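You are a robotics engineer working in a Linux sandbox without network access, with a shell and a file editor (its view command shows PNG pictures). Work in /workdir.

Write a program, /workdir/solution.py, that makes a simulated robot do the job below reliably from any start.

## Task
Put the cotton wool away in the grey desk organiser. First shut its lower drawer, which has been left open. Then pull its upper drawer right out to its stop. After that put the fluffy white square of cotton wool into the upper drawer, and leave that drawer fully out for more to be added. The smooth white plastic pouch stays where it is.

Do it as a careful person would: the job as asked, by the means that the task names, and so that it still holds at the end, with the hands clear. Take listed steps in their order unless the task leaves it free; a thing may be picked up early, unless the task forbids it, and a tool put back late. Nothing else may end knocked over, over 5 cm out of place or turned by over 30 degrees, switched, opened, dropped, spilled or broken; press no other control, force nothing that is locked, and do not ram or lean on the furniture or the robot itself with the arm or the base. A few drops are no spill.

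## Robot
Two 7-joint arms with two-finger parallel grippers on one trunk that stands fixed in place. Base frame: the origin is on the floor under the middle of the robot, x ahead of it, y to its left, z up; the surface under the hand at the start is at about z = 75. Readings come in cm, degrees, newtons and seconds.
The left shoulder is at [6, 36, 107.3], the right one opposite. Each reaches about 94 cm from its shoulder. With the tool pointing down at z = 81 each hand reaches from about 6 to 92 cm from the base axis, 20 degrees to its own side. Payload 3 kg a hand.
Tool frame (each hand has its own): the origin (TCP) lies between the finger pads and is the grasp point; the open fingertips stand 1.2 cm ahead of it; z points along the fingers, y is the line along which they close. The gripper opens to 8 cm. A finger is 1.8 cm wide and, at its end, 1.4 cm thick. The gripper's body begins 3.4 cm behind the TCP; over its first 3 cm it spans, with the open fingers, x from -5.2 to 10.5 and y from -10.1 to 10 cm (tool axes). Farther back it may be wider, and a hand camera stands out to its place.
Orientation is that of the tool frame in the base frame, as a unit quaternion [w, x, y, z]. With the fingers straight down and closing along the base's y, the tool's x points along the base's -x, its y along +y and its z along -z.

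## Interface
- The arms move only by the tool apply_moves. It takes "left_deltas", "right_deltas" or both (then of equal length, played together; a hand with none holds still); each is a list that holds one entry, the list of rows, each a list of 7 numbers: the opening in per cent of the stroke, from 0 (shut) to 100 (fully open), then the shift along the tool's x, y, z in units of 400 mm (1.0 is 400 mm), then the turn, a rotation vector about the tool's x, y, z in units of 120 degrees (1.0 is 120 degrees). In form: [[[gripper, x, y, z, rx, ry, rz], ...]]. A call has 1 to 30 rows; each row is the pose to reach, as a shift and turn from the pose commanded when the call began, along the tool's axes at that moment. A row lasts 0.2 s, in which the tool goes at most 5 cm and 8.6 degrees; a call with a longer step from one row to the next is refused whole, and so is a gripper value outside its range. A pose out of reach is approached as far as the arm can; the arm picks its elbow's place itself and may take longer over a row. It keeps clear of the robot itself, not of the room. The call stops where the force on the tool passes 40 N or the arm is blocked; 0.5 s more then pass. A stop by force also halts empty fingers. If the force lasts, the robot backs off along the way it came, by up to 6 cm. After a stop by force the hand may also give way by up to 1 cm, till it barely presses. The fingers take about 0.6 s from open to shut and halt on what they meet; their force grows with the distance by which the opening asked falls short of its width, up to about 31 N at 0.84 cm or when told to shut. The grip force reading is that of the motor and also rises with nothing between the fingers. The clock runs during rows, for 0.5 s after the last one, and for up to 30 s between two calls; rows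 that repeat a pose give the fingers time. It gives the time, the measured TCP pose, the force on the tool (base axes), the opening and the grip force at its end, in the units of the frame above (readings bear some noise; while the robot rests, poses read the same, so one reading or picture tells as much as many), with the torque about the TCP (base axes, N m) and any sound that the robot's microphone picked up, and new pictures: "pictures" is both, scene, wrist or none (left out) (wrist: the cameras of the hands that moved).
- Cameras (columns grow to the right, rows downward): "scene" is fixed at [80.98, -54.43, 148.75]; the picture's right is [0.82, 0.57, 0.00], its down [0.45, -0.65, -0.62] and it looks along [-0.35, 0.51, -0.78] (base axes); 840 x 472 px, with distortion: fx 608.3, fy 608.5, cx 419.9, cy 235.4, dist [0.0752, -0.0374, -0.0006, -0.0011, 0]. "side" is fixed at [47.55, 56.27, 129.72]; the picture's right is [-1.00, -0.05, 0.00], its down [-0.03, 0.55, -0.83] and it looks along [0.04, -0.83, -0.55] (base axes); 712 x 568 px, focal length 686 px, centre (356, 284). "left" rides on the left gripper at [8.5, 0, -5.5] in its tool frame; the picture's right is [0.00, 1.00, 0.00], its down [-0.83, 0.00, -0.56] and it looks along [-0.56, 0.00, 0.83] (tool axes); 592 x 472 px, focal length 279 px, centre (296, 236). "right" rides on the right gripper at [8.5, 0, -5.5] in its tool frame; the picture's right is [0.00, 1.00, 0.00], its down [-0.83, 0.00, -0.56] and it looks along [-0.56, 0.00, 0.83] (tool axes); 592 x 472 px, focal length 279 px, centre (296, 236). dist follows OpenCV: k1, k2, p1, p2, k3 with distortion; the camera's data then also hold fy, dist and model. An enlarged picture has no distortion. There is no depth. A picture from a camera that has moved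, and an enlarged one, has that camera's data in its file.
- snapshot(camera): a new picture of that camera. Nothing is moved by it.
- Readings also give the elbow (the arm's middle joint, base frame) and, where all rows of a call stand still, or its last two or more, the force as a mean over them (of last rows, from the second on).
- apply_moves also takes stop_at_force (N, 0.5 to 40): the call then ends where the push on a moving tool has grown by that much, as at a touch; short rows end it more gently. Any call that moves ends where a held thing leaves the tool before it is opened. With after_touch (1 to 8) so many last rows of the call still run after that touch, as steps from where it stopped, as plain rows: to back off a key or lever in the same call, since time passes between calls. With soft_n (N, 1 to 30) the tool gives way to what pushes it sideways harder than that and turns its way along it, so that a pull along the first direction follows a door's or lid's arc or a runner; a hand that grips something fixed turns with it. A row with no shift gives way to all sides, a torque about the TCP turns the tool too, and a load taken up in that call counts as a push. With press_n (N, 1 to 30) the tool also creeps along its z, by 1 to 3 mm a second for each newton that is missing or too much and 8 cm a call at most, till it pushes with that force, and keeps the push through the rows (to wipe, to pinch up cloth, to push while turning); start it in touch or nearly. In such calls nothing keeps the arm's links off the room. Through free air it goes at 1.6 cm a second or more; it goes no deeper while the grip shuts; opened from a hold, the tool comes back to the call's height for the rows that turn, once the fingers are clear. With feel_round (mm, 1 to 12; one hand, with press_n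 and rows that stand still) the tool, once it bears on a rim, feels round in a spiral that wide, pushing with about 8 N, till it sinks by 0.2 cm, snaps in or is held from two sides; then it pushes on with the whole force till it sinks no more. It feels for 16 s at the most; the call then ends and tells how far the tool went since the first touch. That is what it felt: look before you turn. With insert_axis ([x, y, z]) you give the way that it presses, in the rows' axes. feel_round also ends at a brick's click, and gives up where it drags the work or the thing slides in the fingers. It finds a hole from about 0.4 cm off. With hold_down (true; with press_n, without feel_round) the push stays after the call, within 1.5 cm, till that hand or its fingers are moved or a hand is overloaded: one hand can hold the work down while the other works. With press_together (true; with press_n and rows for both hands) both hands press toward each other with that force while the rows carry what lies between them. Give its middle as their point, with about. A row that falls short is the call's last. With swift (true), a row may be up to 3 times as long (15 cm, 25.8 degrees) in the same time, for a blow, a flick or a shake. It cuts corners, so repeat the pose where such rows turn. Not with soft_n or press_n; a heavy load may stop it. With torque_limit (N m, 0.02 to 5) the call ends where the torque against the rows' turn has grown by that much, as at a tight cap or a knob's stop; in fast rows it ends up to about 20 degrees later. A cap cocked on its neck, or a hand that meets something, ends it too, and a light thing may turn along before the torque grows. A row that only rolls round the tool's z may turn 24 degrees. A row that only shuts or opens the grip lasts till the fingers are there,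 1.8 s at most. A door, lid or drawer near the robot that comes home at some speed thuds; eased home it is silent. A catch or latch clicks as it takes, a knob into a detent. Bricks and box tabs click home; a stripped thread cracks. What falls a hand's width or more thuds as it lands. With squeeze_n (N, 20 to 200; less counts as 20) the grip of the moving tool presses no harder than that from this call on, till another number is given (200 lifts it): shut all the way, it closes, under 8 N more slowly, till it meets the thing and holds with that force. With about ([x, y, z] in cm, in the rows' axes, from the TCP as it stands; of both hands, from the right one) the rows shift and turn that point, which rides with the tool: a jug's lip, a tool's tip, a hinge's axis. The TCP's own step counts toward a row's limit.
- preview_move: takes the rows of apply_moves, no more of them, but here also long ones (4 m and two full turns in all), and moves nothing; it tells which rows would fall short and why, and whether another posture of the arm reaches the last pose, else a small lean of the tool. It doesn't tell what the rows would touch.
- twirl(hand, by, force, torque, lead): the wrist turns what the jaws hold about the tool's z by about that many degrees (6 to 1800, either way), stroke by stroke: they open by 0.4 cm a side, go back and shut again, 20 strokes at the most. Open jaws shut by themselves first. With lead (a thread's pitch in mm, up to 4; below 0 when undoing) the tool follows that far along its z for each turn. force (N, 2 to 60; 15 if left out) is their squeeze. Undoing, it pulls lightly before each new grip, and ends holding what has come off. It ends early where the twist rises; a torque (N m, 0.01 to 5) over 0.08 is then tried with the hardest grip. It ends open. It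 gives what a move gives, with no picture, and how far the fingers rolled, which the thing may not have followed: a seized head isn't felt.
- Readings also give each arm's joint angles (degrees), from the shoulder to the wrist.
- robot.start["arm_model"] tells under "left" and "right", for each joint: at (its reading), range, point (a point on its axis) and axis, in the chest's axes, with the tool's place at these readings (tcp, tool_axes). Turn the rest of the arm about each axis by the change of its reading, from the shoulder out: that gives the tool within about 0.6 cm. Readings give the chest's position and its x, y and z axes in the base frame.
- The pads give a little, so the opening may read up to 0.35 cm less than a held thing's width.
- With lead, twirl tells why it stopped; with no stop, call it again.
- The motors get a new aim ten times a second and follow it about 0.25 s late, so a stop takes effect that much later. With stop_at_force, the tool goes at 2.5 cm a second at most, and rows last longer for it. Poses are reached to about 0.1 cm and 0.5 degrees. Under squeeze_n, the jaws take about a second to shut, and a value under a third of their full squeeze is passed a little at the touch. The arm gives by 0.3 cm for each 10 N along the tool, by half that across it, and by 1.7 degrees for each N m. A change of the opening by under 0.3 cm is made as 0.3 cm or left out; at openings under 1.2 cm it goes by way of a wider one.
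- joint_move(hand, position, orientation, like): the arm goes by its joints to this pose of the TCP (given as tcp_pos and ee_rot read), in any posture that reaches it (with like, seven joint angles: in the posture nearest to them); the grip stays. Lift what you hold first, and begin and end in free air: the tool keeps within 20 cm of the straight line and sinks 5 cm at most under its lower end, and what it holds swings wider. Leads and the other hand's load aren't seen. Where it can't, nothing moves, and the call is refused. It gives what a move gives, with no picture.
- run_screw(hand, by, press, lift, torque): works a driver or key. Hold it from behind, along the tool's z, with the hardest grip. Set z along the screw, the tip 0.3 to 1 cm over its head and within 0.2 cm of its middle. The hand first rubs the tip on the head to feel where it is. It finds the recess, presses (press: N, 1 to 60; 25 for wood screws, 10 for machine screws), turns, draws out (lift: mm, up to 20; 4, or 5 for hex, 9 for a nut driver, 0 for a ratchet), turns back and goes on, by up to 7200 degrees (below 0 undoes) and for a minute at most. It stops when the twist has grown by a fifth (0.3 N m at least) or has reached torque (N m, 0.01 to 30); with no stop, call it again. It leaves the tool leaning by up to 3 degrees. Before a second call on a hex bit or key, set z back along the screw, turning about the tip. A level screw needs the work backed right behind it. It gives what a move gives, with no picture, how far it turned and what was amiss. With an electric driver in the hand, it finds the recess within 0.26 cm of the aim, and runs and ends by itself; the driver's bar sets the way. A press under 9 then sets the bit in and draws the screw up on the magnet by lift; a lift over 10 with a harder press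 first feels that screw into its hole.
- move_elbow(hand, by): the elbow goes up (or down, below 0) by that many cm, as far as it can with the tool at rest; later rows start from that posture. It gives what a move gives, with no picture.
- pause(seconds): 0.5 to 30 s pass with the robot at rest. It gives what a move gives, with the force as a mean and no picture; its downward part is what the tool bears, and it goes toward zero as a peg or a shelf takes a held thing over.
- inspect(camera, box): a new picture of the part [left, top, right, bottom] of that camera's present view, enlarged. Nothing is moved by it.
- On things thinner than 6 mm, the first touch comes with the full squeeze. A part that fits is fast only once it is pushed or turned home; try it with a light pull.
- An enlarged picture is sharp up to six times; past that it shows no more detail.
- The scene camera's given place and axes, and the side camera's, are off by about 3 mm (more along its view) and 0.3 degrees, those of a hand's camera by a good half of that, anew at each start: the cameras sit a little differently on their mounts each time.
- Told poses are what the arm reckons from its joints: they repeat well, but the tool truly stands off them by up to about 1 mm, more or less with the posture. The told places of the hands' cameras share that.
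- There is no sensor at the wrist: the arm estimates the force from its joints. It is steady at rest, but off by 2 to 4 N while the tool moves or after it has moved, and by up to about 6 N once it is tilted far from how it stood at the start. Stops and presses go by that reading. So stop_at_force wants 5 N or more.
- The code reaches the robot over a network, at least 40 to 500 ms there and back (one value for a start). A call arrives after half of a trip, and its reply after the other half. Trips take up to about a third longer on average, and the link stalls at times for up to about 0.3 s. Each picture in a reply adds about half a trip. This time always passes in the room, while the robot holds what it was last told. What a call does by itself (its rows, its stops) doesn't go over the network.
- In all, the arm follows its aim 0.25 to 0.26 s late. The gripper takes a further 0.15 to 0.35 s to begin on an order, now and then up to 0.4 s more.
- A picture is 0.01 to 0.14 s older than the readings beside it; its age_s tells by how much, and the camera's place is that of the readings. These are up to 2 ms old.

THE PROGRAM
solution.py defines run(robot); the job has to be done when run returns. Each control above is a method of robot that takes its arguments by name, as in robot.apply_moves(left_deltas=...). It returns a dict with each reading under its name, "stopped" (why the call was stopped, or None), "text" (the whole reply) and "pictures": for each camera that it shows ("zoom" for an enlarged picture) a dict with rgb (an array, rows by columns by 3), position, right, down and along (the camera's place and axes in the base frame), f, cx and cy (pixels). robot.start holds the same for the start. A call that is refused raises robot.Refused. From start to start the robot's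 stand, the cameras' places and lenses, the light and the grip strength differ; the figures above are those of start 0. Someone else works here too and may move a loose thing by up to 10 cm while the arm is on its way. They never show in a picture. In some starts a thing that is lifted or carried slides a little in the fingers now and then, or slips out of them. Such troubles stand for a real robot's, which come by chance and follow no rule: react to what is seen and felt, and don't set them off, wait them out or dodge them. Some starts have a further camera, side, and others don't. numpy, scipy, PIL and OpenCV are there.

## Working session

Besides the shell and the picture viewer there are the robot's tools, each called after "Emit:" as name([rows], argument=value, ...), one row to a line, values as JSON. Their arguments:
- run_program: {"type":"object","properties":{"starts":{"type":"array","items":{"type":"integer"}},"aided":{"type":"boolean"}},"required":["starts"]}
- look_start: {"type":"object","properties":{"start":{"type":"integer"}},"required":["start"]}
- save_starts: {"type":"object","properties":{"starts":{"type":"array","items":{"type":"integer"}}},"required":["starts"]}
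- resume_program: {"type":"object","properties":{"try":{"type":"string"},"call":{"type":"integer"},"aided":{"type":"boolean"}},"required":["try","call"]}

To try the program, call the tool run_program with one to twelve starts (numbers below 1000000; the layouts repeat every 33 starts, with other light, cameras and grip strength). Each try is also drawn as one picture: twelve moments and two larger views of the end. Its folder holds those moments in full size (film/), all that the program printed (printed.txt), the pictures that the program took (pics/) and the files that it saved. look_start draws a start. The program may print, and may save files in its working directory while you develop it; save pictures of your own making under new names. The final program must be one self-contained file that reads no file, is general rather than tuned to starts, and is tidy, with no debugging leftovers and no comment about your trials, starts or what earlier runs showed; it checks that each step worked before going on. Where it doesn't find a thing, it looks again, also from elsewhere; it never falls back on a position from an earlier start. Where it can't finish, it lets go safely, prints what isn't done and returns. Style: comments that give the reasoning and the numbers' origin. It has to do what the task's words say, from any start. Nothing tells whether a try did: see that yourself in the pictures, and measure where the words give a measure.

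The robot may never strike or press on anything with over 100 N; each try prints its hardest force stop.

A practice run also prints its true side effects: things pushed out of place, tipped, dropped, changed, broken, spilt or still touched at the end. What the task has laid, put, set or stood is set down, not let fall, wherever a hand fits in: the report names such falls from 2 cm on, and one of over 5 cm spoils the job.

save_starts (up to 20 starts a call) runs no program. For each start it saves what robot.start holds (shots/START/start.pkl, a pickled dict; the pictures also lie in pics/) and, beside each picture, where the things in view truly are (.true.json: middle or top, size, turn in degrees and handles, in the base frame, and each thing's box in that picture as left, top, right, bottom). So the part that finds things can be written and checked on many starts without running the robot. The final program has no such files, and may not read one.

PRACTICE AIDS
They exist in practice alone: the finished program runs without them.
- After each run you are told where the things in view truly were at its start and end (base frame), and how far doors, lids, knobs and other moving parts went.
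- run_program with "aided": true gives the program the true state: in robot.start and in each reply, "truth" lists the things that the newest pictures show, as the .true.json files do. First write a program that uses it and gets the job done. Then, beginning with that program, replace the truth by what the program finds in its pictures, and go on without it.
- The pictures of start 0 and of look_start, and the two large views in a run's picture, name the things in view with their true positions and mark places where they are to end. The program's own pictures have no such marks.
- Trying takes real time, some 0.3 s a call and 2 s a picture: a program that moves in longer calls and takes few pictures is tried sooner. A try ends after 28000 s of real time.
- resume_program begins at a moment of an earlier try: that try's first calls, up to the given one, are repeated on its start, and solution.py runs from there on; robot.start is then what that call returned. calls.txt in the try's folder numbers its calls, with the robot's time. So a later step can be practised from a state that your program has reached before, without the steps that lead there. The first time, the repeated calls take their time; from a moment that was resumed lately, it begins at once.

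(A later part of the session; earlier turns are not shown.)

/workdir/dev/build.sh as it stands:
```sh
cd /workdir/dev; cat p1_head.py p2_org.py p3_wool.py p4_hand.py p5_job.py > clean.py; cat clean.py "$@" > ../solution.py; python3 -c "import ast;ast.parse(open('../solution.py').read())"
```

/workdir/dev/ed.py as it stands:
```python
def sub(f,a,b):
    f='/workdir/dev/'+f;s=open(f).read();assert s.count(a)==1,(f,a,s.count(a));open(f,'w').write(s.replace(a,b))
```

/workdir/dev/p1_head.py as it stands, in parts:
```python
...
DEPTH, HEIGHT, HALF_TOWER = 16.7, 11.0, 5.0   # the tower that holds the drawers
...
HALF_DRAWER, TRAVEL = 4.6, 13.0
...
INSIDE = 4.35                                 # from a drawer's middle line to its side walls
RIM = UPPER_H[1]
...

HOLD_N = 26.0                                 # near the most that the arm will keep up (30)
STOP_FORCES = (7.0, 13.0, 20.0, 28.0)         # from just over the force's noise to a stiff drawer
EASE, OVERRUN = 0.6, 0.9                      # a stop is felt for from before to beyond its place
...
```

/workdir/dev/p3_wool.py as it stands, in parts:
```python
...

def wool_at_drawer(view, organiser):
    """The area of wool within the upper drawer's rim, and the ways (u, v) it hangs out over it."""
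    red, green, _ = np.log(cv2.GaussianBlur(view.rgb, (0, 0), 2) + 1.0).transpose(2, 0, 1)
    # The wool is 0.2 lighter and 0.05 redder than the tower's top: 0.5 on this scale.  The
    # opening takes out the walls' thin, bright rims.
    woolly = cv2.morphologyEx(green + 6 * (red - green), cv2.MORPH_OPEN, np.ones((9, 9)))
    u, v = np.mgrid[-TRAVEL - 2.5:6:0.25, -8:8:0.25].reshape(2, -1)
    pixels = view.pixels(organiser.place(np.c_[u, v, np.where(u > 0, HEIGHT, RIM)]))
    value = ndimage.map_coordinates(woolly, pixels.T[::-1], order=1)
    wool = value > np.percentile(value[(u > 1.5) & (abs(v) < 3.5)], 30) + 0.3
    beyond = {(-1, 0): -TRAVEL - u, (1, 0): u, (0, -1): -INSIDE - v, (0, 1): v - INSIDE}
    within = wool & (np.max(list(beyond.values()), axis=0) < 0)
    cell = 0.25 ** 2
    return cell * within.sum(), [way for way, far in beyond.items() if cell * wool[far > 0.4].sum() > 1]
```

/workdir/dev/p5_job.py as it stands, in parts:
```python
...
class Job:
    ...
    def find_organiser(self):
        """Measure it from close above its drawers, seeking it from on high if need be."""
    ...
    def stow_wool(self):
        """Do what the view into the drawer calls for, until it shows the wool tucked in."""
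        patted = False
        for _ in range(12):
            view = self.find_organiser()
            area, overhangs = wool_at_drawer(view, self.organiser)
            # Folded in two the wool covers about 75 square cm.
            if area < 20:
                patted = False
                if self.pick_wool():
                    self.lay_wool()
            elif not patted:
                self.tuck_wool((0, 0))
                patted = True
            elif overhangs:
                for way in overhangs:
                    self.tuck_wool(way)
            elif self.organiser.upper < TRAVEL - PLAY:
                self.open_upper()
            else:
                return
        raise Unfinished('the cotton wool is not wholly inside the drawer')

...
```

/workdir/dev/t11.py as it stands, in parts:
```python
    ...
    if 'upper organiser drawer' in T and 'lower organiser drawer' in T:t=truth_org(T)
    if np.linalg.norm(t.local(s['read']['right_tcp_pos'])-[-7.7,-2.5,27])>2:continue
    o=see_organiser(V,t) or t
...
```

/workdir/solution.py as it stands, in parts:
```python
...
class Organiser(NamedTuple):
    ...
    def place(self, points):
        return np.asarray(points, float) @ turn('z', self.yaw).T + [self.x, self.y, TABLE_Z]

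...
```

```bash
cd /workdir/dev; sed -i "s/t.local(s\['read'\]\['right_tcp_pos'\])-\[-7.7,-2.5,27\]/t.local(V.eye)-[-16.2,-2.5,32.5]/" t11.py; python3 t11.py
```

```text
020_start19 | 85.5 61 72  | 83.6 66 80  
020_start20 | 85.7 60 70  | 83.4 58 79  
020_start21 | 85.5 61 70  | 83.4 65 78  
020_start22 | 85.7 63 70  | 83.4 67 79  
021_start23 | 76.1 0 0  | 85.7 60 72  | 83.4 60 78  
021_start24 | 76.1 0 0 [14.8, 15.9] | 85.6 63 71  | 83.3 66 78  
021_start25 | 78.1 0 0 [10.1, 23.0] | 84.9 51 63  | 84.0 54 62  
021_start26 | 85.6 43 45 [16.6, 18.4] | 85.6 43 45 [16.6, 18.3] | 85.6 43 45 [16.5, 18.2] | 85.6 44 46 [16.5, 18.2] 
021_start27 | 85.9 62 80 [2.2, 37.3] | 85.9 62 79 [2.1, 37.2] | 85.9 62 81 [1.8, 37.1] 
021_start28 | 79.0 0 0  
021_start29 | 85.6 64 77  | 83.6 68 82  
021_start30 | 85.8 64 78  | 85.2 61 76  
021_start31 | 85.5 56 67  | 83.5 60 77  
021_start32 | 79.1 0 0  | 78.5 0 0  | 85.6 62 66  | 83.7 70 78  
022_start26 | 85.7 49 51 [15.3, 18.1] | 85.9 45 46 [13.8, 19.3] | 86.0 59 70 [8.8, 27.8] | 86.8 77 87  
022_start27 | 87.3 58 75  | 85.3 64 78  
022_start28 | 86.0 59 68  | 83.4 68 79  
022_start29 | 85.3 53 62  | 83.8 61 71  
022_start30 | 78.9 0 0 [7.3, 12.8] | 86.4 66 74  | 83.2 66 76  
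022_start31 | 78.8 0 0  | 85.1 56 69  | 84.0 61 75  
022_start32 | 86.2 70 81  | 85.4 69 76  
022_start33 | 89.4 20 39 [0.4, 0.4] | 87.6 37 68 [1.1, 0.8] 
```

View /workdir/dev/m.png

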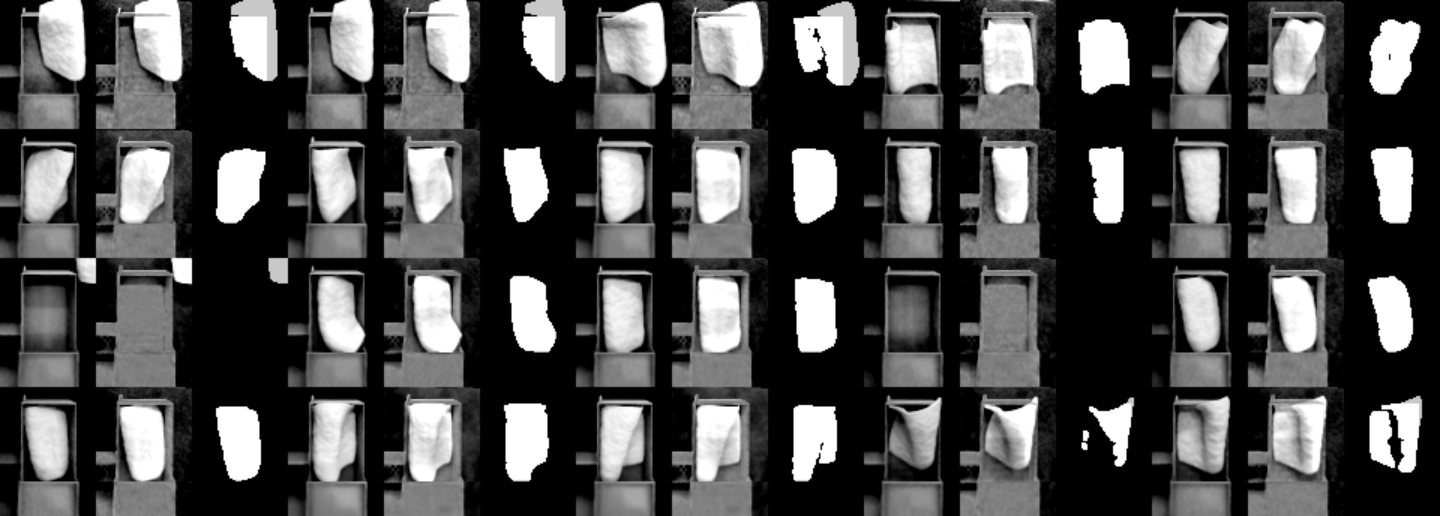

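```bash
cd /workdir/dev; python3 - <<'E'
from ed import sub
s=open('p3_wool.py').read()
i=s.index('def wool_at_drawer')
s=s[:i]+'''def drawer_map(view, organiser):
    """How woolly each cell in and round the upper drawer's rim looks, beside the tower's top."""
    red, green, _ = np.log(cv2.GaussianBlur(view.rgb, (0, 0), 1.5) + 1.0).transpose(2, 0, 1)
    u, v = DRAWER_CELLS
    pixels = view.pixels(organiser.place(np.dstack([u, v, np.where(u > 0, HEIGHT, RIM)])))
    # The wool is 0.2 lighter and 0.05 redder than the organiser; the two are given equal weight.
    woolly = ndimage.map_coordinates(green + 4 * (red - green), [pixels[..., 1], pixels[..., 0]],
                                     order=1)
    return woolly - np.percentile(woolly[(u > 1.5) & (abs(v) < 3.5)], 30)


def wool_at_drawer(now, empty):
    """The area of wool within the rim, and the ways (u, v) it hangs out, from two drawer maps."""
    u, v = DRAWER_CELLS
    # Dark cells are all grain, and the opening takes out thin misfits along the walls.
    wool = ndimage.binary_opening(now > np.maximum(empty, -0.6) + 0.15, np.ones((3, 3)))
    beyond = {(-1, 0): -TRAVEL - u, (1, 0): u, (0, -1): -INSIDE - v, (0, 1): v - INSIDE}
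    within = wool & (np.max(list(beyond.values()), axis=0) < 0)
    wool = ndimage.binary_propagation(within, mask=wool)
    ways = [way for way, far in beyond.items() if CELL ** 2 * wool[far > 0.4].sum() > 0.6]
    return CELL ** 2 * within.sum(), ways


'''
open('p3_wool.py','w').write(s)
sub('p1_head.py','''
HOLD_N = 26.0''','''CELL = 0.25                                   # the grid (u, v) on which wool is sought at the drawer
DRAWER_CELLS = np.mgrid[-TRAVEL - 2.5:6:CELL, -8:8:CELL]

HOLD_N = 26.0''')
sub('p5_job.py','''        patted = False
        for _ in range(12):
            view = self.find_organiser()
            area, overhangs = wool_at_drawer(view, self.organiser)
            # Folded in two the wool covers about 75 square cm.
            if area < 20:''','''        patted, maps = False, []
        for _ in range(12):
            view = self.find_organiser()
            maps.append(drawer_map(view, self.organiser))
            area, overhangs = wool_at_drawer(maps[-1], empty=maps[0])
            # Folded in two the wool covers about 75 square cm.
            if area < 15:''')
E
sh build.sh; awk 'length>100{print FILENAME": "FNR": "length": "$0}' p[1-5]*.py; python3 -m pyflakes ../solution.py 2>&1 | head; wc ../solution.py
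```

```text
p1_head.py: 32: 101: CELL = 0.25                                   # the grid (u, v) on which wool is sought at the drawer
p2_org.py: 21: 101:         """Lower drawer, upper drawer, tower, tray, and the space that the tray's back rises into."""
p2_org.py: 47: 101:         """Points of the outline in this view, the box of each and its outward way in the picture."""
p5_job.py: 52: 101:         """Press the right fingertips into the dish on the tower, nearly in line with the drawers."""
p5_job.py: 95: 101:         """Feel for a drawer's stop, expected with the left TCP at (u, v, h); True if it was felt."""
python3.13: No module named pyflakes
  822  4921 40150 ../solution.py
```

```bash
cd /workdir/dev; python3 - <<'E'
from ed import sub
sub('p1_head.py',"# the grid (u, v) on which wool is sought at the drawer","# the grid (u, v) for seeking wool at the drawer")
sub('p2_org.py',"and the space that the tray's back rises into","and the space the tray's back rises into")
sub('p2_org.py',"Points of the outline in this view, the box of each and its outward way in the picture.","The outline's points in this view, the box of each and its outward way in pixels.")
sub('p5_job.py',"into the dish on the tower, nearly in line","into the tower's dish, nearly in line")
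sub('p5_job.py',"expected with the left TCP at (u, v, h); True if it was felt.","expected with the left TCP at (u, v, h); True if felt.")
E
sh build.sh; md5sum ../solution.py
```

```text
23ff6c1a544289e04476ed2b6b9547c1  ../solution.py
```

Emit:
run_program(starts=[101,202,303,404,505,606,707,808,909,1010,1111,1212])

```text
start 101: the program ran to its end; ended at 126 s after 64 calls; force stops 0; side effects: none; picture: runs/023_start101/film.png
truly, at the start (base frame, cm): lower organiser drawer middle [66.3, -17.3, 76.7], slid to 9.0 (shut 0.0, open 13.0); upper organiser drawer middle [72.3, -16.6, 81.7], slid to 3.0 (shut 0.0, open 13.0); cotton wool middle [43.9, -2.6, 75.5], its own corners [[37.1, 3.1, 75.2], [38.5, -9.8, 75.3], [50.8, -8.6, 75.2], [49.3, 4.6, 75.2]], 100% lying open; upper organiser drawer inside top [72.4, -16.6, 80.6], turned -84.0 degrees; clear tape middle [59.9, 12.6, 75.9]; white plastic pouch middle [59.2, 19.3, 75.6]; desk organiser middle [76.5, -24.3, 80.5], turned -84.0 degrees
truly, at the end (base frame, cm): lower organiser drawer middle [75.3, -16.2, 76.7], slid to 0.0 (shut 0.0, open 13.0); upper organiser drawer middle [62.4, -17.6, 81.7], slid to 13.0 (shut 0.0, open 13.0); cotton wool middle [61.6, -17.8, 81.8], its own corners [[55.2, -15.3, 80.9], [55.2, -17.3, 81.0], [67.4, -15.3, 80.9], [67.1, -13.5, 80.9]], 56% lying open; upper organiser drawer inside top [62.5, -17.6, 80.6], turned -84.0 degrees; desk organiser middle [76.5, -24.3, 80.5], turned -84.0 degrees; white plastic pouch middle [59.2, 19.3, 75.6]; clear tape middle [59.9, 12.6, 75.9]
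truly, parts that move: lower organiser drawer slides from 0 (shut) to 130 (open) mm: 90 at the start, -0 to 90 on the way, 0 at the end; upper organiser drawer slides from 0 (shut) to 130 (open) mm: 30 at the start, 30 to 130 on the way, 130 at the end

start 202: the program ran to its end; ended at 118 s after 64 calls; force stops 0; side effects: none; picture: runs/023_start202/film.png
truly, at the start (base frame, cm): lower organiser drawer middle [68.0, -21.6, 76.7], slid to 9.0 (shut 0.0, open 13.0); upper organiser drawer middle [74.0, -22.3, 81.7], slid to 3.0 (shut 0.0, open 13.0); cotton wool middle [49.4, -2.4, 75.5], its own corners [[44.1, 4.7, 75.2], [42.6, -8.2, 75.3], [54.8, -9.7, 75.2], [56.2, 3.4, 75.2]], 100% lying open; upper organiser drawer inside top [74.1, -22.3, 80.6], turned -96.0 degrees; clear tape middle [68.4, 9.0, 75.9]; white plastic pouch middle [69.2, 15.6, 75.6]; desk organiser middle [76.4, -30.8, 80.5], turned -96.0 degrees; binder clip middle [54.2, -76.3, 114.8], turned -16.0 degrees
truly, at the end (base frame, cm): lower organiser drawer middle [77.1, -22.6, 76.7], slid to 0.0 (shut 0.0, open 13.0); upper organiser drawer middle [64.2, -21.1, 81.7], slid to 13.0 (shut 0.0, open 13.0); cotton wool middle [63.4, -21.3, 81.8], its own corners [[57.9, -17.1, 80.9], [57.3, -19.5, 81.0], [69.6, -20.5, 80.9], [69.9, -18.4, 80.9]], 59% lying open; upper organiser drawer inside top [64.2, -21.1, 80.6], turned -97.0 degrees; desk organiser middle [76.5, -30.7, 80.5], turned -97.0 degrees; clear tape middle [68.4, 9.0, 75.9]; white plastic pouch middle [69.2, 15.6, 75.6]
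truly, parts that move: lower organiser drawer slides from 0 (shut) to 130 (open) mm: 90 at the start, -0 to 90 on the way, 0 at the end; upper organiser drawer slides from 0 (shut) to 130 (open) mm: 30 at the start, 29.9 to 130 on the way, 130 at the end

start 303: the program ran to its end; ended at 121 s after 64 calls; force stops 0; side effects: none; picture: runs/023_start303/film.png
truly, at the start (base frame, cm): lower organiser drawer middle [67.7, -17.7, 76.7], slid to 9.0 (shut 0.0, open 13.0); upper organiser drawer middle [73.7, -18.3, 81.7], slid to 3.0 (shut 0.0, open 13.0); cotton wool middle [48.8, 1.1, 75.5], its own corners [[43.4, 8.2, 75.2], [42.1, -4.8, 75.3], [54.3, -6.1, 75.2], [55.5, 7.1, 75.2]], 100% lying open; clear tape middle [67.5, 12.8, 75.9]; white plastic pouch middle [68.2, 19.5, 75.6]; desk organiser middle [76.3, -26.7, 80.5], turned -95.0 degrees
truly, at the end (base frame, cm): lower organiser drawer middle [76.8, -18.5, 76.7], slid to 0.0 (shut 0.0, open 13.0); upper organiser drawer middle [63.9, -17.1, 81.7], slid to 13.0 (shut 0.0, open 13.0); cotton wool middle [63.0, -17.4, 81.9], its own corners [[57.6, -13.1, 80.8], [56.7, -16.1, 81.0], [69.0, -16.4, 80.9], [69.6, -14.4, 80.9]], 56% lying open; upper organiser drawer inside top [64.0, -17.1, 80.6], turned -96.0 degrees; desk organiser middle [76.3, -26.6, 80.5], turned -96.0 degrees; white plastic pouch middle [68.2, 19.5, 75.6]; clear tape middle [67.5, 12.8, 75.9]
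truly, parts that move: lower organiser drawer slides from 0 (shut) to 130 (open) mm: 90 at the start, -0 to 90 on the way, 0 at the end; upper organiser drawer slides from 0 (shut) to 130 (open) mm: 30 at the start, 30 to 130 on the way, 130 at the end

start 404: the program ran to its end; ended at 135 s after 64 calls; force stops 0; side effects: none; picture: runs/023_start404/film.png
truly, at the start (base frame, cm): lower organiser drawer middle [60.9, -16.8, 76.7], slid to 9.0 (shut 0.0, open 13.0); upper organiser drawer middle [66.9, -16.9, 81.7], slid to 3.0 (shut 0.0, open 13.0); cotton wool middle [40.5, 0.5, 75.5], its own corners [[34.5, 7.1, 75.2], [34.3, -5.9, 75.3], [46.6, -6.2, 75.2], [46.7, 7.0, 75.2]], 100% lying open; upper organiser drawer inside top [67.0, -16.9, 80.6], turned -91.0 degrees; clear tape middle [58.3, 13.6, 75.9]; white plastic pouch middle [58.5, 20.3, 75.6]; desk organiser middle [70.1, -25.1, 80.5], turned -91.0 degrees
truly, at the end (base frame, cm): lower organiser drawer middle [69.9, -16.9, 76.7], slid to 0.0 (shut 0.0, open 13.0); upper organiser drawer middle [56.9, -16.6, 81.7], slid to 13.0 (shut 0.0, open 13.0); cotton wool middle [56.1, -17.0, 81.9], its own corners [[50.2, -13.3, 80.9], [49.8, -15.9, 81.1], [62.1, -15.7, 81.0], [62.2, -13.2, 80.9]], 59% lying open; upper organiser drawer inside top [57.0, -16.6, 80.6], turned -91.0 degrees; desk organiser middle [70.1, -25.1, 80.5], turned -91.0 degrees; white plastic pouch middle [58.5, 20.3, 75.6]; clear tape middle [58.3, 13.6, 75.9]
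truly, parts that move: lower organiser drawer slides from 0 (shut) to 130 (open) mm: 90 at the start, -0 to 90 on the way, 0 at the end; upper organiser drawer slides from 0 (shut) to 130 (open) mm: 30 at the start, 30 to 130 on the way, 130 at the end

start 505: the program ran to its end; ended at 133 s after 64 calls; force stops 0; side effects: none; picture: runs/023_start505/film.png
truly, at the start (base frame, cm): lower organiser drawer middle [64.6, -12.5, 76.7], slid to 9.0 (shut 0.0, open 13.0); upper organiser drawer middle [70.6, -12.5, 81.7], slid to 3.0 (shut 0.0, open 13.0); cotton wool middle [44.1, 4.7, 75.5], its own corners [[38.1, 11.2, 75.2], [37.9, -1.8, 75.3], [50.2, -2.0, 75.2], [50.3, 11.2, 75.2]], 100% lying open; upper organiser drawer inside top [70.7, -12.5, 80.6], turned -90.0 degrees; clear tape middle [61.7, 18.0, 75.9]; white plastic pouch middle [61.9, 24.6, 75.6]; desk organiser middle [73.9, -20.7, 80.5], turned -90.0 degrees; binder clip middle [56.5, -68.3, 114.8], turned -10.0 degrees; bandage roll middle [69.5, -68.5, 116.3]
truly, at the end (base frame, cm): lower organiser drawer middle [73.7, -12.5, 76.7], slid to 0.0 (shut 0.0, open 13.0); upper organiser drawer middle [60.7, -12.3, 81.7], slid to 13.0 (shut 0.0, open 13.0); cotton wool middle [59.8, -12.7, 81.9], its own corners [[53.9, -9.1, 80.9], [53.5, -11.8, 81.1], [65.8, -11.3, 81.0], [65.9, -8.9, 80.9]], 59% lying open; upper organiser drawer inside top [60.8, -12.3, 80.6], turned -91.0 degrees; desk organiser middle [73.9, -20.6, 80.5], turned -91.0 degrees; white plastic pouch middle [61.9, 24.6, 75.6]; clear tape middle [61.7, 18.0, 75.9]
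truly, parts that move: lower organiser drawer slides from 0 (shut) to 130 (open) mm: 90 at the start, -0 to 90 on the way, 0 at the end; upper organiser drawer slides from 0 (shut) to 130 (open) mm: 30 at the start, 30 to 130 on the way, 130 at the end

start 606: the program ran to its end; ended at 132 s after 69 calls; force stops 0; side effects: none; picture: runs/023_start606/film.png
truly, at the start (base frame, cm): lower organiser drawer middle [73.5, -19.1, 76.7], slid to 9.0 (shut 0.0, open 13.0); upper organiser drawer middle [79.5, -19.5, 81.7], slid to 3.0 (shut 0.0, open 13.0); cotton wool middle [53.8, -1.0, 75.5], its own corners [[48.1, 5.8, 75.2], [47.3, -7.2, 75.3], [59.6, -8.0, 75.2], [60.3, 5.2, 75.2]], 100% lying open; upper organiser drawer inside top [79.6, -19.5, 80.6], turned -93.0 degrees; clear tape middle [72.1, 11.4, 75.9]; white plastic pouch middle [72.6, 18.1, 75.6]
truly, at the end (base frame, cm): lower organiser drawer middle [82.6, -19.6, 76.7], slid to 0.0 (shut 0.0, open 13.0); upper organiser drawer middle [69.6, -18.8, 81.7], slid to 13.0 (shut 0.0, open 13.0); cotton wool middle [68.7, -19.1, 81.8], its own corners [[62.9, -15.3, 80.9], [62.5, -17.8, 81.0], [74.8, -17.9, 80.9], [75.0, -15.7, 80.9]], 57% lying open; upper organiser drawer inside top [69.7, -18.8, 80.6], turned -94.0 degrees; desk organiser middle [82.4, -27.8, 80.5], turned -94.0 degrees; clear tape middle [72.1, 11.4, 75.9]; white plastic pouch middle [72.6, 18.1, 75.6]
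truly, parts that move: lower organiser drawer slides from 0 (shut) to 130 (open) mm: 90 at the start, -0 to 90 on the way, 0 at the end; upper organiser drawer slides from 0 (shut) to 130 (open) mm: 30 at the start, 30 to 130 on the way, 130 at the end

start 707: the program ran to its end; ended at 125 s after 64 calls; force stops 0; side effects: none; picture: runs/023_start707/film.png
truly, at the start (base frame, cm): lower organiser drawer middle [69.6, -15.0, 76.7], slid to 9.0 (shut 0.0, open 13.0); upper organiser drawer middle [75.6, -14.5, 81.7], slid to 3.0 (shut 0.0, open 13.0); cotton wool middle [47.6, 0.1, 75.5], its own corners [[41.0, 6.1, 75.2], [42.0, -6.9, 75.3], [54.3, -5.9, 75.2], [53.1, 7.2, 75.2]], 100% lying open; upper organiser drawer inside top [75.7, -14.5, 80.6], turned -85.0 degrees; desk organiser middle [79.6, -22.3, 80.5], turned -85.0 degrees; clear tape middle [63.9, 15.0, 75.9]; white plastic pouch middle [63.4, 21.7, 75.6]
truly, at the end (base frame, cm): lower organiser drawer middle [78.5, -14.2, 76.7], slid to 0.0 (shut 0.0, open 13.0); upper organiser drawer middle [65.6, -15.3, 81.7], slid to 13.0 (shut 0.0, open 13.0); cotton wool middle [64.7, -15.7, 82.0], its own corners [[58.4, -12.7, 80.8], [58.3, -15.8, 81.1], [70.5, -13.9, 81.1], [70.3, -11.3, 80.9]], 59% lying open; upper organiser drawer inside top [65.7, -15.3, 80.6], turned -85.0 degrees; desk organiser middle [79.6, -22.3, 80.5], turned -85.0 degrees; white plastic pouch middle [63.4, 21.7, 75.6]; clear tape middle [63.9, 15.0, 75.9]
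truly, parts that move: lower organiser drawer slides from 0 (shut) to 130 (open) mm: 90 at the start, -0 to 90 on the way, 0 at the end; upper organiser drawer slides from 0 (shut) to 130 (open) mm: 30 at the start, 30 to 130 on the way, 130 at the end

start 808: the program ran to its end; ended at 126 s after 64 calls; force stops 0; side effects: none; picture: runs/023_start808/film.png
truly, at the start (base frame, cm): lower organiser drawer middle [63.0, -12.7, 76.7], slid to 9.0 (shut 0.0, open 13.0); upper organiser drawer middle [69.0, -12.7, 81.7], slid to 3.0 (shut 0.0, open 13.0); cotton wool middle [42.4, 4.3, 75.5], its own corners [[36.3, 10.8, 75.2], [36.3, -2.3, 75.3], [48.6, -2.4, 75.2], [48.5, 10.9, 75.2]], 100% lying open; clear tape middle [60.0, 17.7, 75.9]; white plastic pouch middle [60.0, 24.3, 75.6]; desk organiser middle [72.4, -20.9, 80.5], turned -90.0 degrees
truly, at the end (base frame, cm): lower organiser drawer middle [72.1, -12.7, 76.7], slid to 0.0 (shut 0.0, open 13.0); upper organiser drawer middle [59.1, -12.6, 81.7], slid to 13.0 (shut 0.0, open 13.0); cotton wool middle [58.2, -12.9, 82.0], its own corners [[52.3, -9.1, 80.8], [51.8, -12.6, 81.1], [64.1, -11.7, 81.2], [64.3, -9.0, 80.9]], 58% lying open; upper organiser drawer inside top [59.2, -12.6, 80.6], turned -90.0 degrees; desk organiser middle [72.4, -20.8, 80.5], turned -90.0 degrees; white plastic pouch middle [60.0, 24.3, 75.6]; clear tape middle [60.0, 17.7, 75.9]
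truly, parts that move: lower organiser drawer slides from 0 (shut) to 130 (open) mm: 90 at the start, -0 to 90 on the way, 0 at the end; upper organiser drawer slides from 0 (shut) to 130 (open) mm: 30 at the start, 30 to 130 on the way, 130 at the end

start 909: the program ran to its end; ended at 127 s after 64 calls; force stops 0; side effects: none; picture: runs/023_start909/film.png
truly, at the start (base frame, cm): lower organiser drawer middle [64.3, -20.3, 76.7], slid to 9.0 (shut 0.0, open 13.0); upper organiser drawer middle [70.3, -20.4, 81.7], slid to 3.0 (shut 0.0, open 13.0); cotton wool middle [43.9, -2.9, 75.5], its own corners [[38.0, 3.7, 75.2], [37.7, -9.3, 75.3], [50.0, -9.6, 75.2], [50.2, 3.6, 75.2]], 100% lying open; upper organiser drawer inside top [70.4, -20.4, 80.6], turned -91.0 degrees; clear tape middle [61.8, 10.2, 75.9]; white plastic pouch middle [62.0, 16.9, 75.6]; desk organiser middle [73.4, -28.6, 80.5], turned -91.0 degrees
truly, at the end (base frame, cm): lower organiser drawer middle [73.3, -20.4, 76.7], slid to 0.0 (shut 0.0, open 13.0); upper organiser drawer middle [60.3, -20.0, 81.7], slid to 13.0 (shut 0.0, open 13.0); cotton wool middle [59.4, -20.4, 81.9], its own corners [[53.5, -16.6, 80.8], [53.1, -19.9, 81.0], [65.4, -19.1, 81.0], [65.5, -16.5, 80.8]], 61% lying open; upper organiser drawer inside top [60.4, -20.0, 80.6], turned -91.0 degrees; desk organiser middle [73.5, -28.5, 80.5], turned -91.0 degrees; white plastic pouch middle [62.0, 16.9, 75.6]; clear tape middle [61.8, 10.2, 75.9]
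truly, parts that move: lower organiser drawer slides from 0 (shut) to 130 (open) mm: 90 at the start, -0 to 90 on the way, 0 at the end; upper organiser drawer slides from 0 (shut) to 130 (open) mm: 30 at the start, 30 to 130 on the way, 130 at the end

start 1010: the program ran to its end; ended at 143 s after 64 calls; force stops 0; side effects: none; picture: runs/023_start1010/film.png
truly, at the start (base frame, cm): lower organiser drawer middle [66.4, -18.8, 76.7], slid to 9.0 (shut 0.0, open 13.0); upper organiser drawer middle [72.3, -19.4, 81.7], slid to 3.0 (shut 0.0, open 13.0); cotton wool middle [47.5, 0.2, 75.5], its own corners [[42.1, 7.3, 75.2], [40.8, -5.7, 75.3], [53.0, -7.0, 75.2], [54.3, 6.1, 75.2]], 100% lying open; clear tape middle [66.3, 11.8, 75.9]; white plastic pouch middle [67.0, 18.4, 75.6]; desk organiser middle [74.8, -27.8, 80.5], turned -96.0 degrees
truly, at the end (base frame, cm): lower organiser drawer middle [75.3, -19.7, 76.7], slid to 0.0 (shut 0.0, open 13.0); upper organiser drawer middle [62.4, -18.3, 81.7], slid to 13.0 (shut 0.0, open 13.0); cotton wool middle [61.4, -18.6, 82.0], its own corners [[55.9, -14.2, 80.8], [55.1, -17.6, 81.1], [67.4, -18.1, 81.2], [67.7, -15.2, 80.9]], 59% lying open; upper organiser drawer inside top [62.4, -18.3, 80.6], turned -96.0 degrees; desk organiser middle [74.8, -27.8, 80.5], turned -96.0 degrees; white plastic pouch middle [67.0, 18.4, 75.6]; clear tape middle [66.3, 11.8, 75.9]
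truly, parts that move: lower organiser drawer slides from 0 (shut) to 130 (open) mm: 90 at the start, -0 to 90 on the way, 0 at the end; upper organiser drawer slides from 0 (shut) to 130 (open) mm: 30 at the start, 30 to 130 on the way, 130 at the end

start 1111: the program ran to its end; ended at 120 s after 64 calls; force stops 0; side effects: none; picture: runs/023_start1111/film.png
truly, at the start (base frame, cm): lower organiser drawer middle [67.9, -12.5, 76.7], slid to 9.0 (shut 0.0, open 13.0); upper organiser drawer middle [73.9, -12.5, 81.7], slid to 3.0 (shut 0.0, open 13.0); cotton wool middle [47.2, 4.5, 75.5], its own corners [[41.2, 11.0, 75.2], [41.1, -2.1, 75.3], [53.4, -2.2, 75.2], [53.4, 11.1, 75.2]], 100% lying open; upper organiser drawer inside top [74.0, -12.5, 80.6], turned -90.0 degrees; clear tape middle [64.8, 17.9, 75.9]; white plastic pouch middle [64.9, 24.6, 75.6]; desk organiser middle [77.2, -20.7, 80.5], turned -90.0 degrees
truly, at the end (base frame, cm): lower organiser drawer middle [76.9, -12.5, 76.7], slid to 0.0 (shut 0.0, open 13.0); upper organiser drawer middle [63.9, -12.5, 81.7], slid to 13.0 (shut 0.0, open 13.0); cotton wool middle [63.0, -12.8, 81.8], its own corners [[56.9, -9.1, 80.8], [56.9, -11.8, 81.0], [69.2, -11.7, 80.9], [69.0, -8.8, 80.8]], 59% lying open; upper organiser drawer inside top [64.0, -12.4, 80.6], turned -90.0 degrees; desk organiser middle [77.2, -20.6, 80.5], turned -90.0 degrees; white plastic pouch middle [64.9, 24.6, 75.6]; clear tape middle [64.8, 17.9, 75.9]
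truly, parts that move: lower organiser drawer slides from 0 (shut) to 130 (open) mm: 90 at the start, -0 to 90 on the way, 0 at the end; upper organiser drawer slides from 0 (shut) to 130 (open) mm: 30 at the start, 30 to 130 on the way, 130 at the end

start 1212: the program ran to its end; ended at 118 s after 64 calls; force stops 0; side effects: none; picture: runs/023_start1212/film.png
truly, at the start (base frame, cm): lower organiser drawer middle [63.8, -14.9, 76.7], slid to 9.0 (shut 0.0, open 13.0); upper organiser drawer middle [69.8, -14.8, 81.7], slid to 3.0 (shut 0.0, open 13.0); cotton wool middle [42.7, 1.5, 75.5], its own corners [[36.5, 7.9, 75.2], [36.8, -5.2, 75.3], [49.1, -4.9, 75.2], [48.7, 8.3, 75.2]], 100% lying open; upper organiser drawer inside top [69.9, -14.8, 80.6], turned -89.0 degrees; clear tape middle [59.9, 15.4, 75.9]; white plastic pouch middle [59.8, 22.0, 75.6]; desk organiser middle [73.3, -22.8, 80.5], turned -89.0 degrees
truly, at the end (base frame, cm): lower organiser drawer middle [72.8, -14.6, 76.7], slid to 0.0 (shut 0.0, open 13.0); upper organiser drawer middle [59.8, -14.9, 81.7], slid to 13.0 (shut 0.0, open 13.0); cotton wool middle [59.1, -15.2, 81.8], its own corners [[53.0, -11.8, 80.9], [52.8, -14.2, 81.0], [65.1, -13.6, 80.9], [65.1, -11.4, 80.9]], 55% lying open; upper organiser drawer inside top [59.9, -14.8, 80.6], turned -89.0 degrees; desk organiser middle [73.3, -22.7, 80.5], turned -89.0 degrees; white plastic pouch middle [59.8, 22.0, 75.6]; clear tape middle [59.9, 15.4, 75.9]
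truly, parts that move: lower organiser drawer slides from 0 (shut) to 130 (open) mm: 90 at the start, -0 to 90 on the way, 0 at the end; upper organiser drawer slides from 0 (shut) to 130 (open) mm: 30 at the start, 30 to 130 on the way, 130 at the end
```

```bash
cd /workdir; cat runs/023_start*/printed.txt | head; cut -c1-150 runs/023_start606/calls.txt | sed -n '1,72p' | awk '{print substr($0,1,110)}' | head -75; grep -c thud runs/023_*/calls.txt
```

```text
1 2.0 s apply_moves
2 2.8 s apply_moves
3 2.9 s snapshot
4 3.0 s snapshot
5 4.9 s apply_moves
6 5.0 s snapshot
7 6.6 s apply_moves
8 6.7 s snapshot
9 10.1 s apply_moves
10 12.9 s apply_moves
11 14.3 s apply_moves
12 17.4 s apply_moves
13 17.5 s snapshot
14 20.9 s apply_moves
15 24.0 s apply_moves
16 25.3 s apply_moves
17 29.3 s apply_moves
18 29.4 s snapshot
19 34.8 s apply_moves
20 39.4 s apply_moves
21 44.6 s apply_moves
22 49.0 s apply_moves
23 51.6 s apply_moves
24 51.6 s snapshot
25 54.7 s apply_moves
26 57.3 s apply_moves
27 61.9 s apply_moves
28 66.4 s apply_moves
29 67.1 s apply_moves
30 68.1 s apply_moves
31 69.7 s apply_moves
32 71.4 s apply_moves
33 71.5 s snapshot
34 74.7 s apply_moves
35 75.9 s apply_moves
36 76.9 s apply_moves
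37 79.9 s apply_moves
38 80.0 s snapshot
39 82.1 s apply_moves
40 82.1 s snapshot
41 83.6 s apply_moves
42 83.7 s snapshot
43 85.6 s apply_moves
44 88.2 s apply_moves
45 88.2 s snapshot
46 91.1 s apply_moves
47 93.5 s apply_moves
48 96.5 s apply_moves
49 96.5 s snapshot
50 100.2 s apply_moves
51 103.0 s apply_moves
52 105.1 s apply_moves
53 106.3 s apply_moves
54 107.5 s apply_moves
55 109.4 s apply_moves
56 109.5 s snapshot
57 112.2 s apply_moves
58 113.8 s apply_moves
59 116.4 s apply_moves
60 117.6 s apply_moves
61 119.8 s apply_moves
62 122.3 s apply_moves
63 123.7 s apply_moves
64 125.2 s apply_moves
65 127.8 s apply_moves
66 129.0 s apply_moves
67 130.0 s apply_moves
68 131.9 s apply_moves
69 132.0 s snapshot
runs/023_start101/calls.txt:0
runs/023_start1010/calls.txt:0
runs/023_start1111/calls.txt:0
runs/023_start1212/calls.txt:0
runs/023_start202/calls.txt:0
runs/023_start303/calls.txt:0
runs/023_start404/calls.txt:0
runs/023_start505/calls.txt:0
runs/023_start606/calls.txt:0
runs/023_start707/calls.txt:0
runs/023_start808/calls.txt:0
runs/023_start909/calls.txt:0
```

View /workdir/runs/023_start606/film.png

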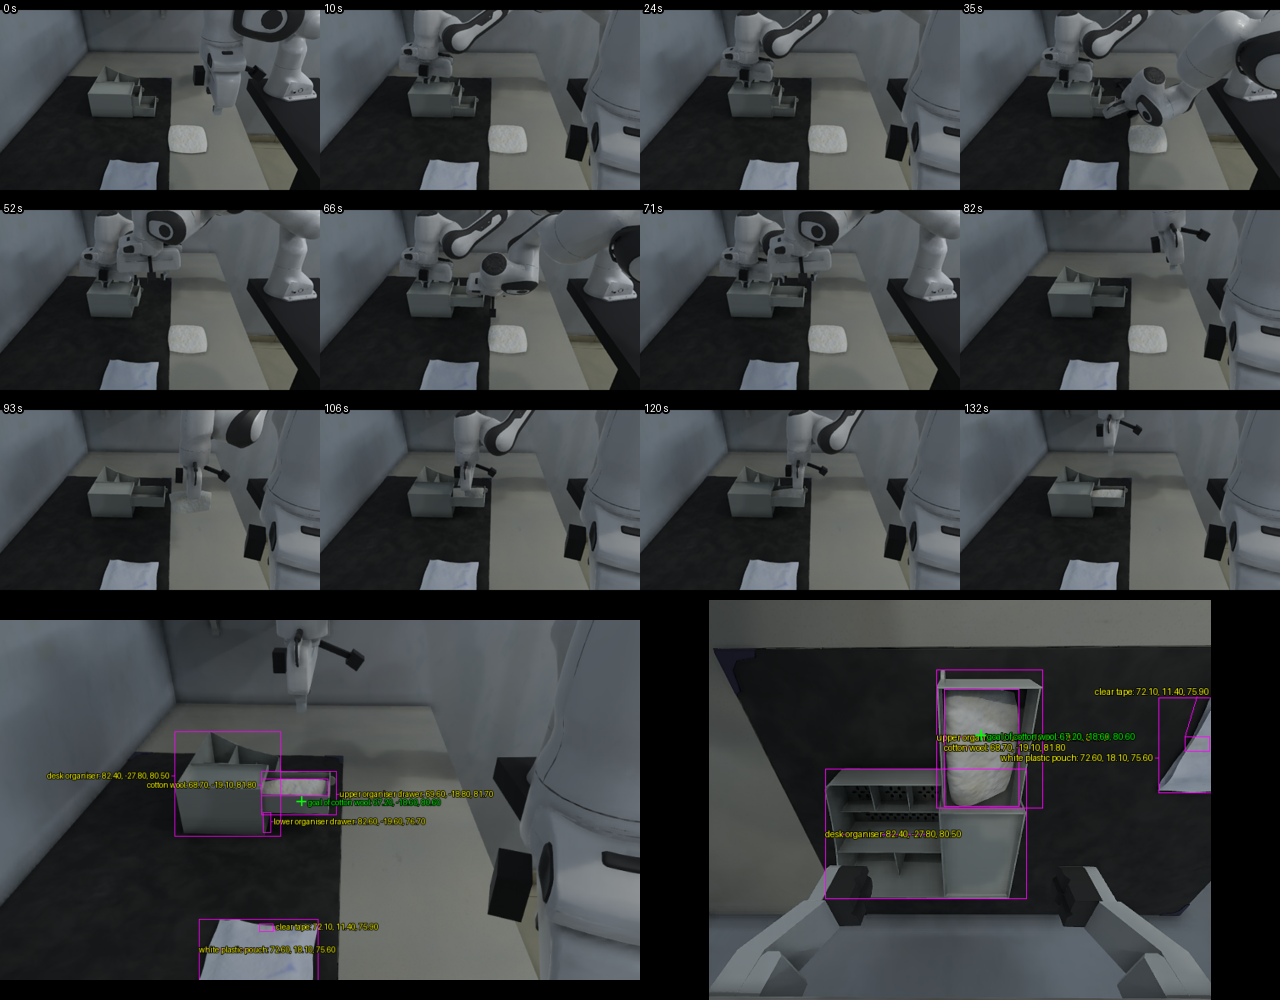

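```bash
cd /workdir; cp solution.py dev/sol_023.py; sh dev/build.sh dbg.py; grep -h "hold_organiser" runs/0{17,18,20,21,22}_*/log.txt | grep feel | cut -c1-170 | sed 's/feel<hold_organiser//' | awk '{$1="";$2="";print}' | sort -k2 | tail -32
```

```text
  r [75.42, -18.38, 86.59] F [-1.0, -1.4, 3.2] g 0.0 [-1, 41, 18, 93, -20, 40, -65] stopped in row 11 (right hand): FELT
  r [75.43, -18.46, 86.59] F [-0.8, -1.2, 2.8] g 0.0 [-1, 41, 18, 93, -20, 40, -65] stopped in row 11 (right hand): FELT
  r [75.5, -16.39, 86.6] F [1.4, 1.5, -0.2] g 0.0 [2, 42, 16, 91, -18, 40, -66] stopped in row 11 (right hand): FELT
  r [75.59, -18.78, 86.62] F [0.8, 1.2, 3.3] g 0.0 [-1, 41, 18, 92, -22, 41, -60] stopped in row 11 (right hand): FELT
  r [75.78, -21.25, 86.55] F [2.9, 0.8, 1.0] g 0.0 [-2, 40, 16, 94, -18, 39, -68] stopped in row 10 (right hand): FELT
  r [75.94, -16.38, 86.67] F [1.1, -1.0, 2.9] g 0.0 [2, 42, 16, 90, -19, 42, -64] stopped in row 10 (right hand): FELT
  r [75.99, -22.3, 86.63] F [-2.1, 2.1, 2.6] g 0.0 [-2, 40, 15, 94, -17, 39, -67] stopped in row 10 (right hand): FELT
  r [76.45, -14.43, 86.59] F [-2.2, -0.1, 1.9] g 0.0 [3, 44, 17, 86, -20, 43, -61] stopped in row 10 (right hand): FELT
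  r [76.54, -26.47, 86.59] F [-1.7, 0.6, 1.1] g 0.0 [-6, 40, 16, 94, -18, 39, -67] stopped in row 10 (right hand): FELT
  r [76.57, -26.44, 86.57] F [-0.4, 0.7, 0.9] g 0.0 [-6, 40, 16, 94, -18, 39, -68] stopped in row 11 (right hand): FELT
  r [76.69, -22.85, 86.6] F [0.3, -0.5, 0.3] g 0.0 [-4, 42, 17, 91, -20, 41, -60] stopped in row 11 (right hand): FELT
  r [76.73, -22.88, 86.62] F [1.8, -0.2, 1.2] g 0.0 [-4, 42, 17, 91, -21, 41, -60] stopped in row 11 (right hand): FELT
  r [77.03, -19.43, 86.6] F [1.4, 2.4, 3.0] g 0.0 [0, 43, 17, 88, -20, 42, -61] stopped in row 10 (right hand): FELT
  r [77.06, -19.46, 86.6] F [-0.2, 1.1, 3.2] g 0.0 [0, 43, 16, 89, -19, 42, -62] stopped in row 10 (right hand): FELT
  r [78.22, -21.91, 86.74] F [-0.7, 0.7, 1.8] g 0.0 [-2, 44, 16, 87, -19, 43, -62] stopped in row 11 (right hand): FELT
  r [78.45, -17.73, 86.61] F [-1.7, -0.8, 1.9] g 0.0 [0, 46, 17, 83, -19, 44, -71] stopped in row 11 (right hand): FELT
  r [78.55, -16.24, 86.63] F [2.1, 1.5, 0.9] g 0.0 [2, 47, 16, 82, -19, 45, -68] stopped in row 11 (right hand): FELT
  r [78.57, -19.88, 86.56] F [0.3, -1.3, 0.6] g 0.0 [-1, 46, 17, 84, -19, 43, -73] stopped in row 11 (right hand): FELT
  r [78.6, -19.82, 86.56] F [-1.6, -1.3, 0.9] g 0.0 [-1, 46, 17, 84, -18, 44, -73] stopped in row 11 (right hand): FELT
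  r [79.25, -18.83, 86.58] F [-0.6, -1.8, 1.4] g 0.0 [0, 47, 17, 81, -19, 45, -69] stopped in row 11 (right hand): FELT
  r [79.28, -20.74, 86.53] F [-0.5, 0.0, 3.2] g 0.0 [1, 46, 14, 82, -17, 45, -62] stopped in row 11 (right hand): FELT
  r [79.31, -22.03, 86.58] F [0.5, -0.1, 2.0] g 0.0 [-2, 46, 16, 83, -19, 45, -63] stopped in row 10 (right hand): FELT
  r [79.82, -14.42, 86.66] F [-1.7, -1.0, 1.1] g 0.0 [4, 51, 16, 75, -20, 48, -63] stopped in row 10 (right hand): FELT
  r [80.49, -18.42, 86.56] F [1.0, -0.4, 2.4] g 0.0 [1, 50, 16, 76, -18, 47, -71] stopped in row 11 (right hand): FELT
  r [80.5, -18.37, 86.56] F [0.1, 1.0, 2.1] g 0.0 [1, 50, 16, 77, -18, 47, -71] stopped in row 11 (right hand): FELT
  r [81.15, -16.26, 86.43] F [1.4, 1.6, 2.7] g 0.0 [2, 53, 18, 72, -20, 49, -69] stopped in row 11 (right hand): FELT
  r [81.75, -15.74, 86.6] F [1.4, 1.0, 2.0] g 0.0 [4, 53, 15, 70, -18, 50, -71] stopped in row 11 (right hand): FELT
  r [81.8, -15.34, 86.58] F [1.0, 0.3, 0.9] g 0.0 [2, 54, 19, 69, -21, 51, -71] stopped in row 11 (right hand): FELT
  r [82.78, -19.65, 86.67] F [1.2, -0.4, 1.4] g 0.0 [0, 54, 17, 69, -19, 51, -71] stopped in row 11 (right hand): FELT
  r [85.38, -21.65, 86.65] F [0.5, 0.2, 2.0] g 0.0 [1, 60, 16, 58, -19, 56, -68] stopped in row 11 (right hand): FELT
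  r [86.37, -19.99, 86.54] F [1.2, -1.4, 3.3] g 0.0 [2, 65, 18, 50, -19, 59, -78] stopped in row 11 (right hand): FELT
  r [87.22, -17.27, 86.64] F [-0.7, -0.9, 1.1] g 0.0 [11, 75, 5, 28, -8, 68, -73] stopped in row 10 (right hand): FELT
```

Emit:
run_program(starts=[606,639], aided=true)

```text
start 606: the program crashed; ended at 79 s after 38 calls; force stops 0; side effects: none; picture: runs/024_start606/film.png
truly, at the start (base frame, cm): lower organiser drawer middle [73.5, -19.1, 76.7], slid to 9.0 (shut 0.0, open 13.0); upper organiser drawer middle [79.5, -19.5, 81.7], slid to 3.0 (shut 0.0, open 13.0); cotton wool middle [53.8, -1.0, 75.5], its own corners [[48.1, 5.8, 75.2], [47.3, -7.2, 75.3], [59.6, -8.0, 75.2], [60.3, 5.2, 75.2]], 100% lying open; upper organiser drawer inside top [79.6, -19.5, 80.6], turned -93.0 degrees; clear tape middle [72.1, 11.4, 75.9]; white plastic pouch middle [72.6, 18.1, 75.6]
truly, at the end (base frame, cm): lower organiser drawer middle [82.5, -19.6, 76.7], slid to 0.0 (shut 0.0, open 13.0); upper organiser drawer middle [69.5, -18.8, 81.7], slid to 13.0 (shut 0.0, open 13.0); cotton wool middle [53.8, -1.0, 75.5], its own corners [[48.1, 5.8, 75.2], [47.3, -7.2, 75.3], [59.6, -8.0, 75.2], [60.3, 5.2, 75.2]], 100% lying open; upper organiser drawer inside top [69.6, -18.8, 80.6], turned -93.0 degrees; desk organiser middle [82.3, -27.8, 80.5], turned -93.0 degrees; clear tape middle [72.1, 11.4, 75.9]; white plastic pouch middle [72.6, 18.1, 75.6]
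truly, parts that move: lower organiser drawer slides from 0 (shut) to 130 (open) mm: 90 at the start, -0 to 90 on the way, 0 at the end; upper organiser drawer slides from 0 (shut) to 130 (open) mm: 30 at the start, 30 to 130 on the way, 130 at the end
thuds 0
Traceback (most recent call last):
  File "solution.py", line 864, in run
    with contextlib.redirect_stdout(b): _run(r)
                                        ~~~~^^^
  File "solution.py", line 818, in run
    steps[0][1]()
    ~~~~~~~~~~~^^
  File "solution.py", line 780, in stow_wool
    area, overhangs = wool_at_drawer(maps[-1], empty=maps[0])
                      ~~~~~~~~~~~~~~^^^^^^^^^^^^^^^^^^^^^^^^^
TypeError: wool_at_drawer() got an unexpected keyword argument 'empty'

start 639: the program crashed; ended at 73 s after 33 calls; force stops 0; side effects: none; picture: runs/024_start639/film.png
truly, at the start (base frame, cm): lower organiser drawer middle [73.5, -19.1, 76.7], slid to 9.0 (shut 0.0, open 13.0); upper organiser drawer middle [79.5, -19.5, 81.7], slid to 3.0 (shut 0.0, open 13.0); cotton wool middle [53.8, -1.0, 75.5], its own corners [[48.1, 5.8, 75.2], [47.3, -7.2, 75.3], [59.6, -8.0, 75.2], [60.3, 5.2, 75.2]], 100% lying open; clear tape middle [72.1, 11.4, 75.9]; white plastic pouch middle [72.6, 18.1, 75.6]
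truly, at the end (base frame, cm): lower organiser drawer middle [82.4, -19.6, 76.7], slid to 0.0 (shut 0.0, open 13.0); upper organiser drawer middle [69.4, -18.9, 81.7], slid to 13.0 (shut 0.0, open 13.0); cotton wool middle [53.8, -1.0, 75.5], its own corners [[48.1, 5.8, 75.2], [47.3, -7.2, 75.3], [59.6, -8.0, 75.2], [60.3, 5.2, 75.2]], 100% lying open; upper organiser drawer inside top [69.5, -18.8, 80.6], turned -93.0 degrees; desk organiser middle [82.3, -27.7, 80.5], turned -93.0 degrees; clear tape middle [72.1, 11.4, 75.9]; white plastic pouch middle [72.6, 18.1, 75.6]
truly, parts that move: lower organiser drawer slides from 0 (shut) to 130 (open) mm: 90 at the start, -0 to 90 on the way, 0 at the end; upper organiser drawer slides from 0 (shut) to 130 (open) mm: 30 at the start, 30 to 130 on the way, 130 at the end
thuds 0
Traceback (most recent call last):
  File "solution.py", line 864, in run
    with contextlib.redirect_stdout(b): _run(r)
                                        ~~~~^^^
  File "solution.py", line 818, in run
    steps[0][1]()
    ~~~~~~~~~~~^^
  File "solution.py", line 780, in stow_wool
    area, overhangs = wool_at_drawer(maps[-1], empty=maps[0])
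                      ~~~~~~~~~~~~~~^^^^^^^^^^^^^^^^^^^^^^^^^
TypeError: wool_at_drawer() got an unexpected keyword argument 'empty'
```

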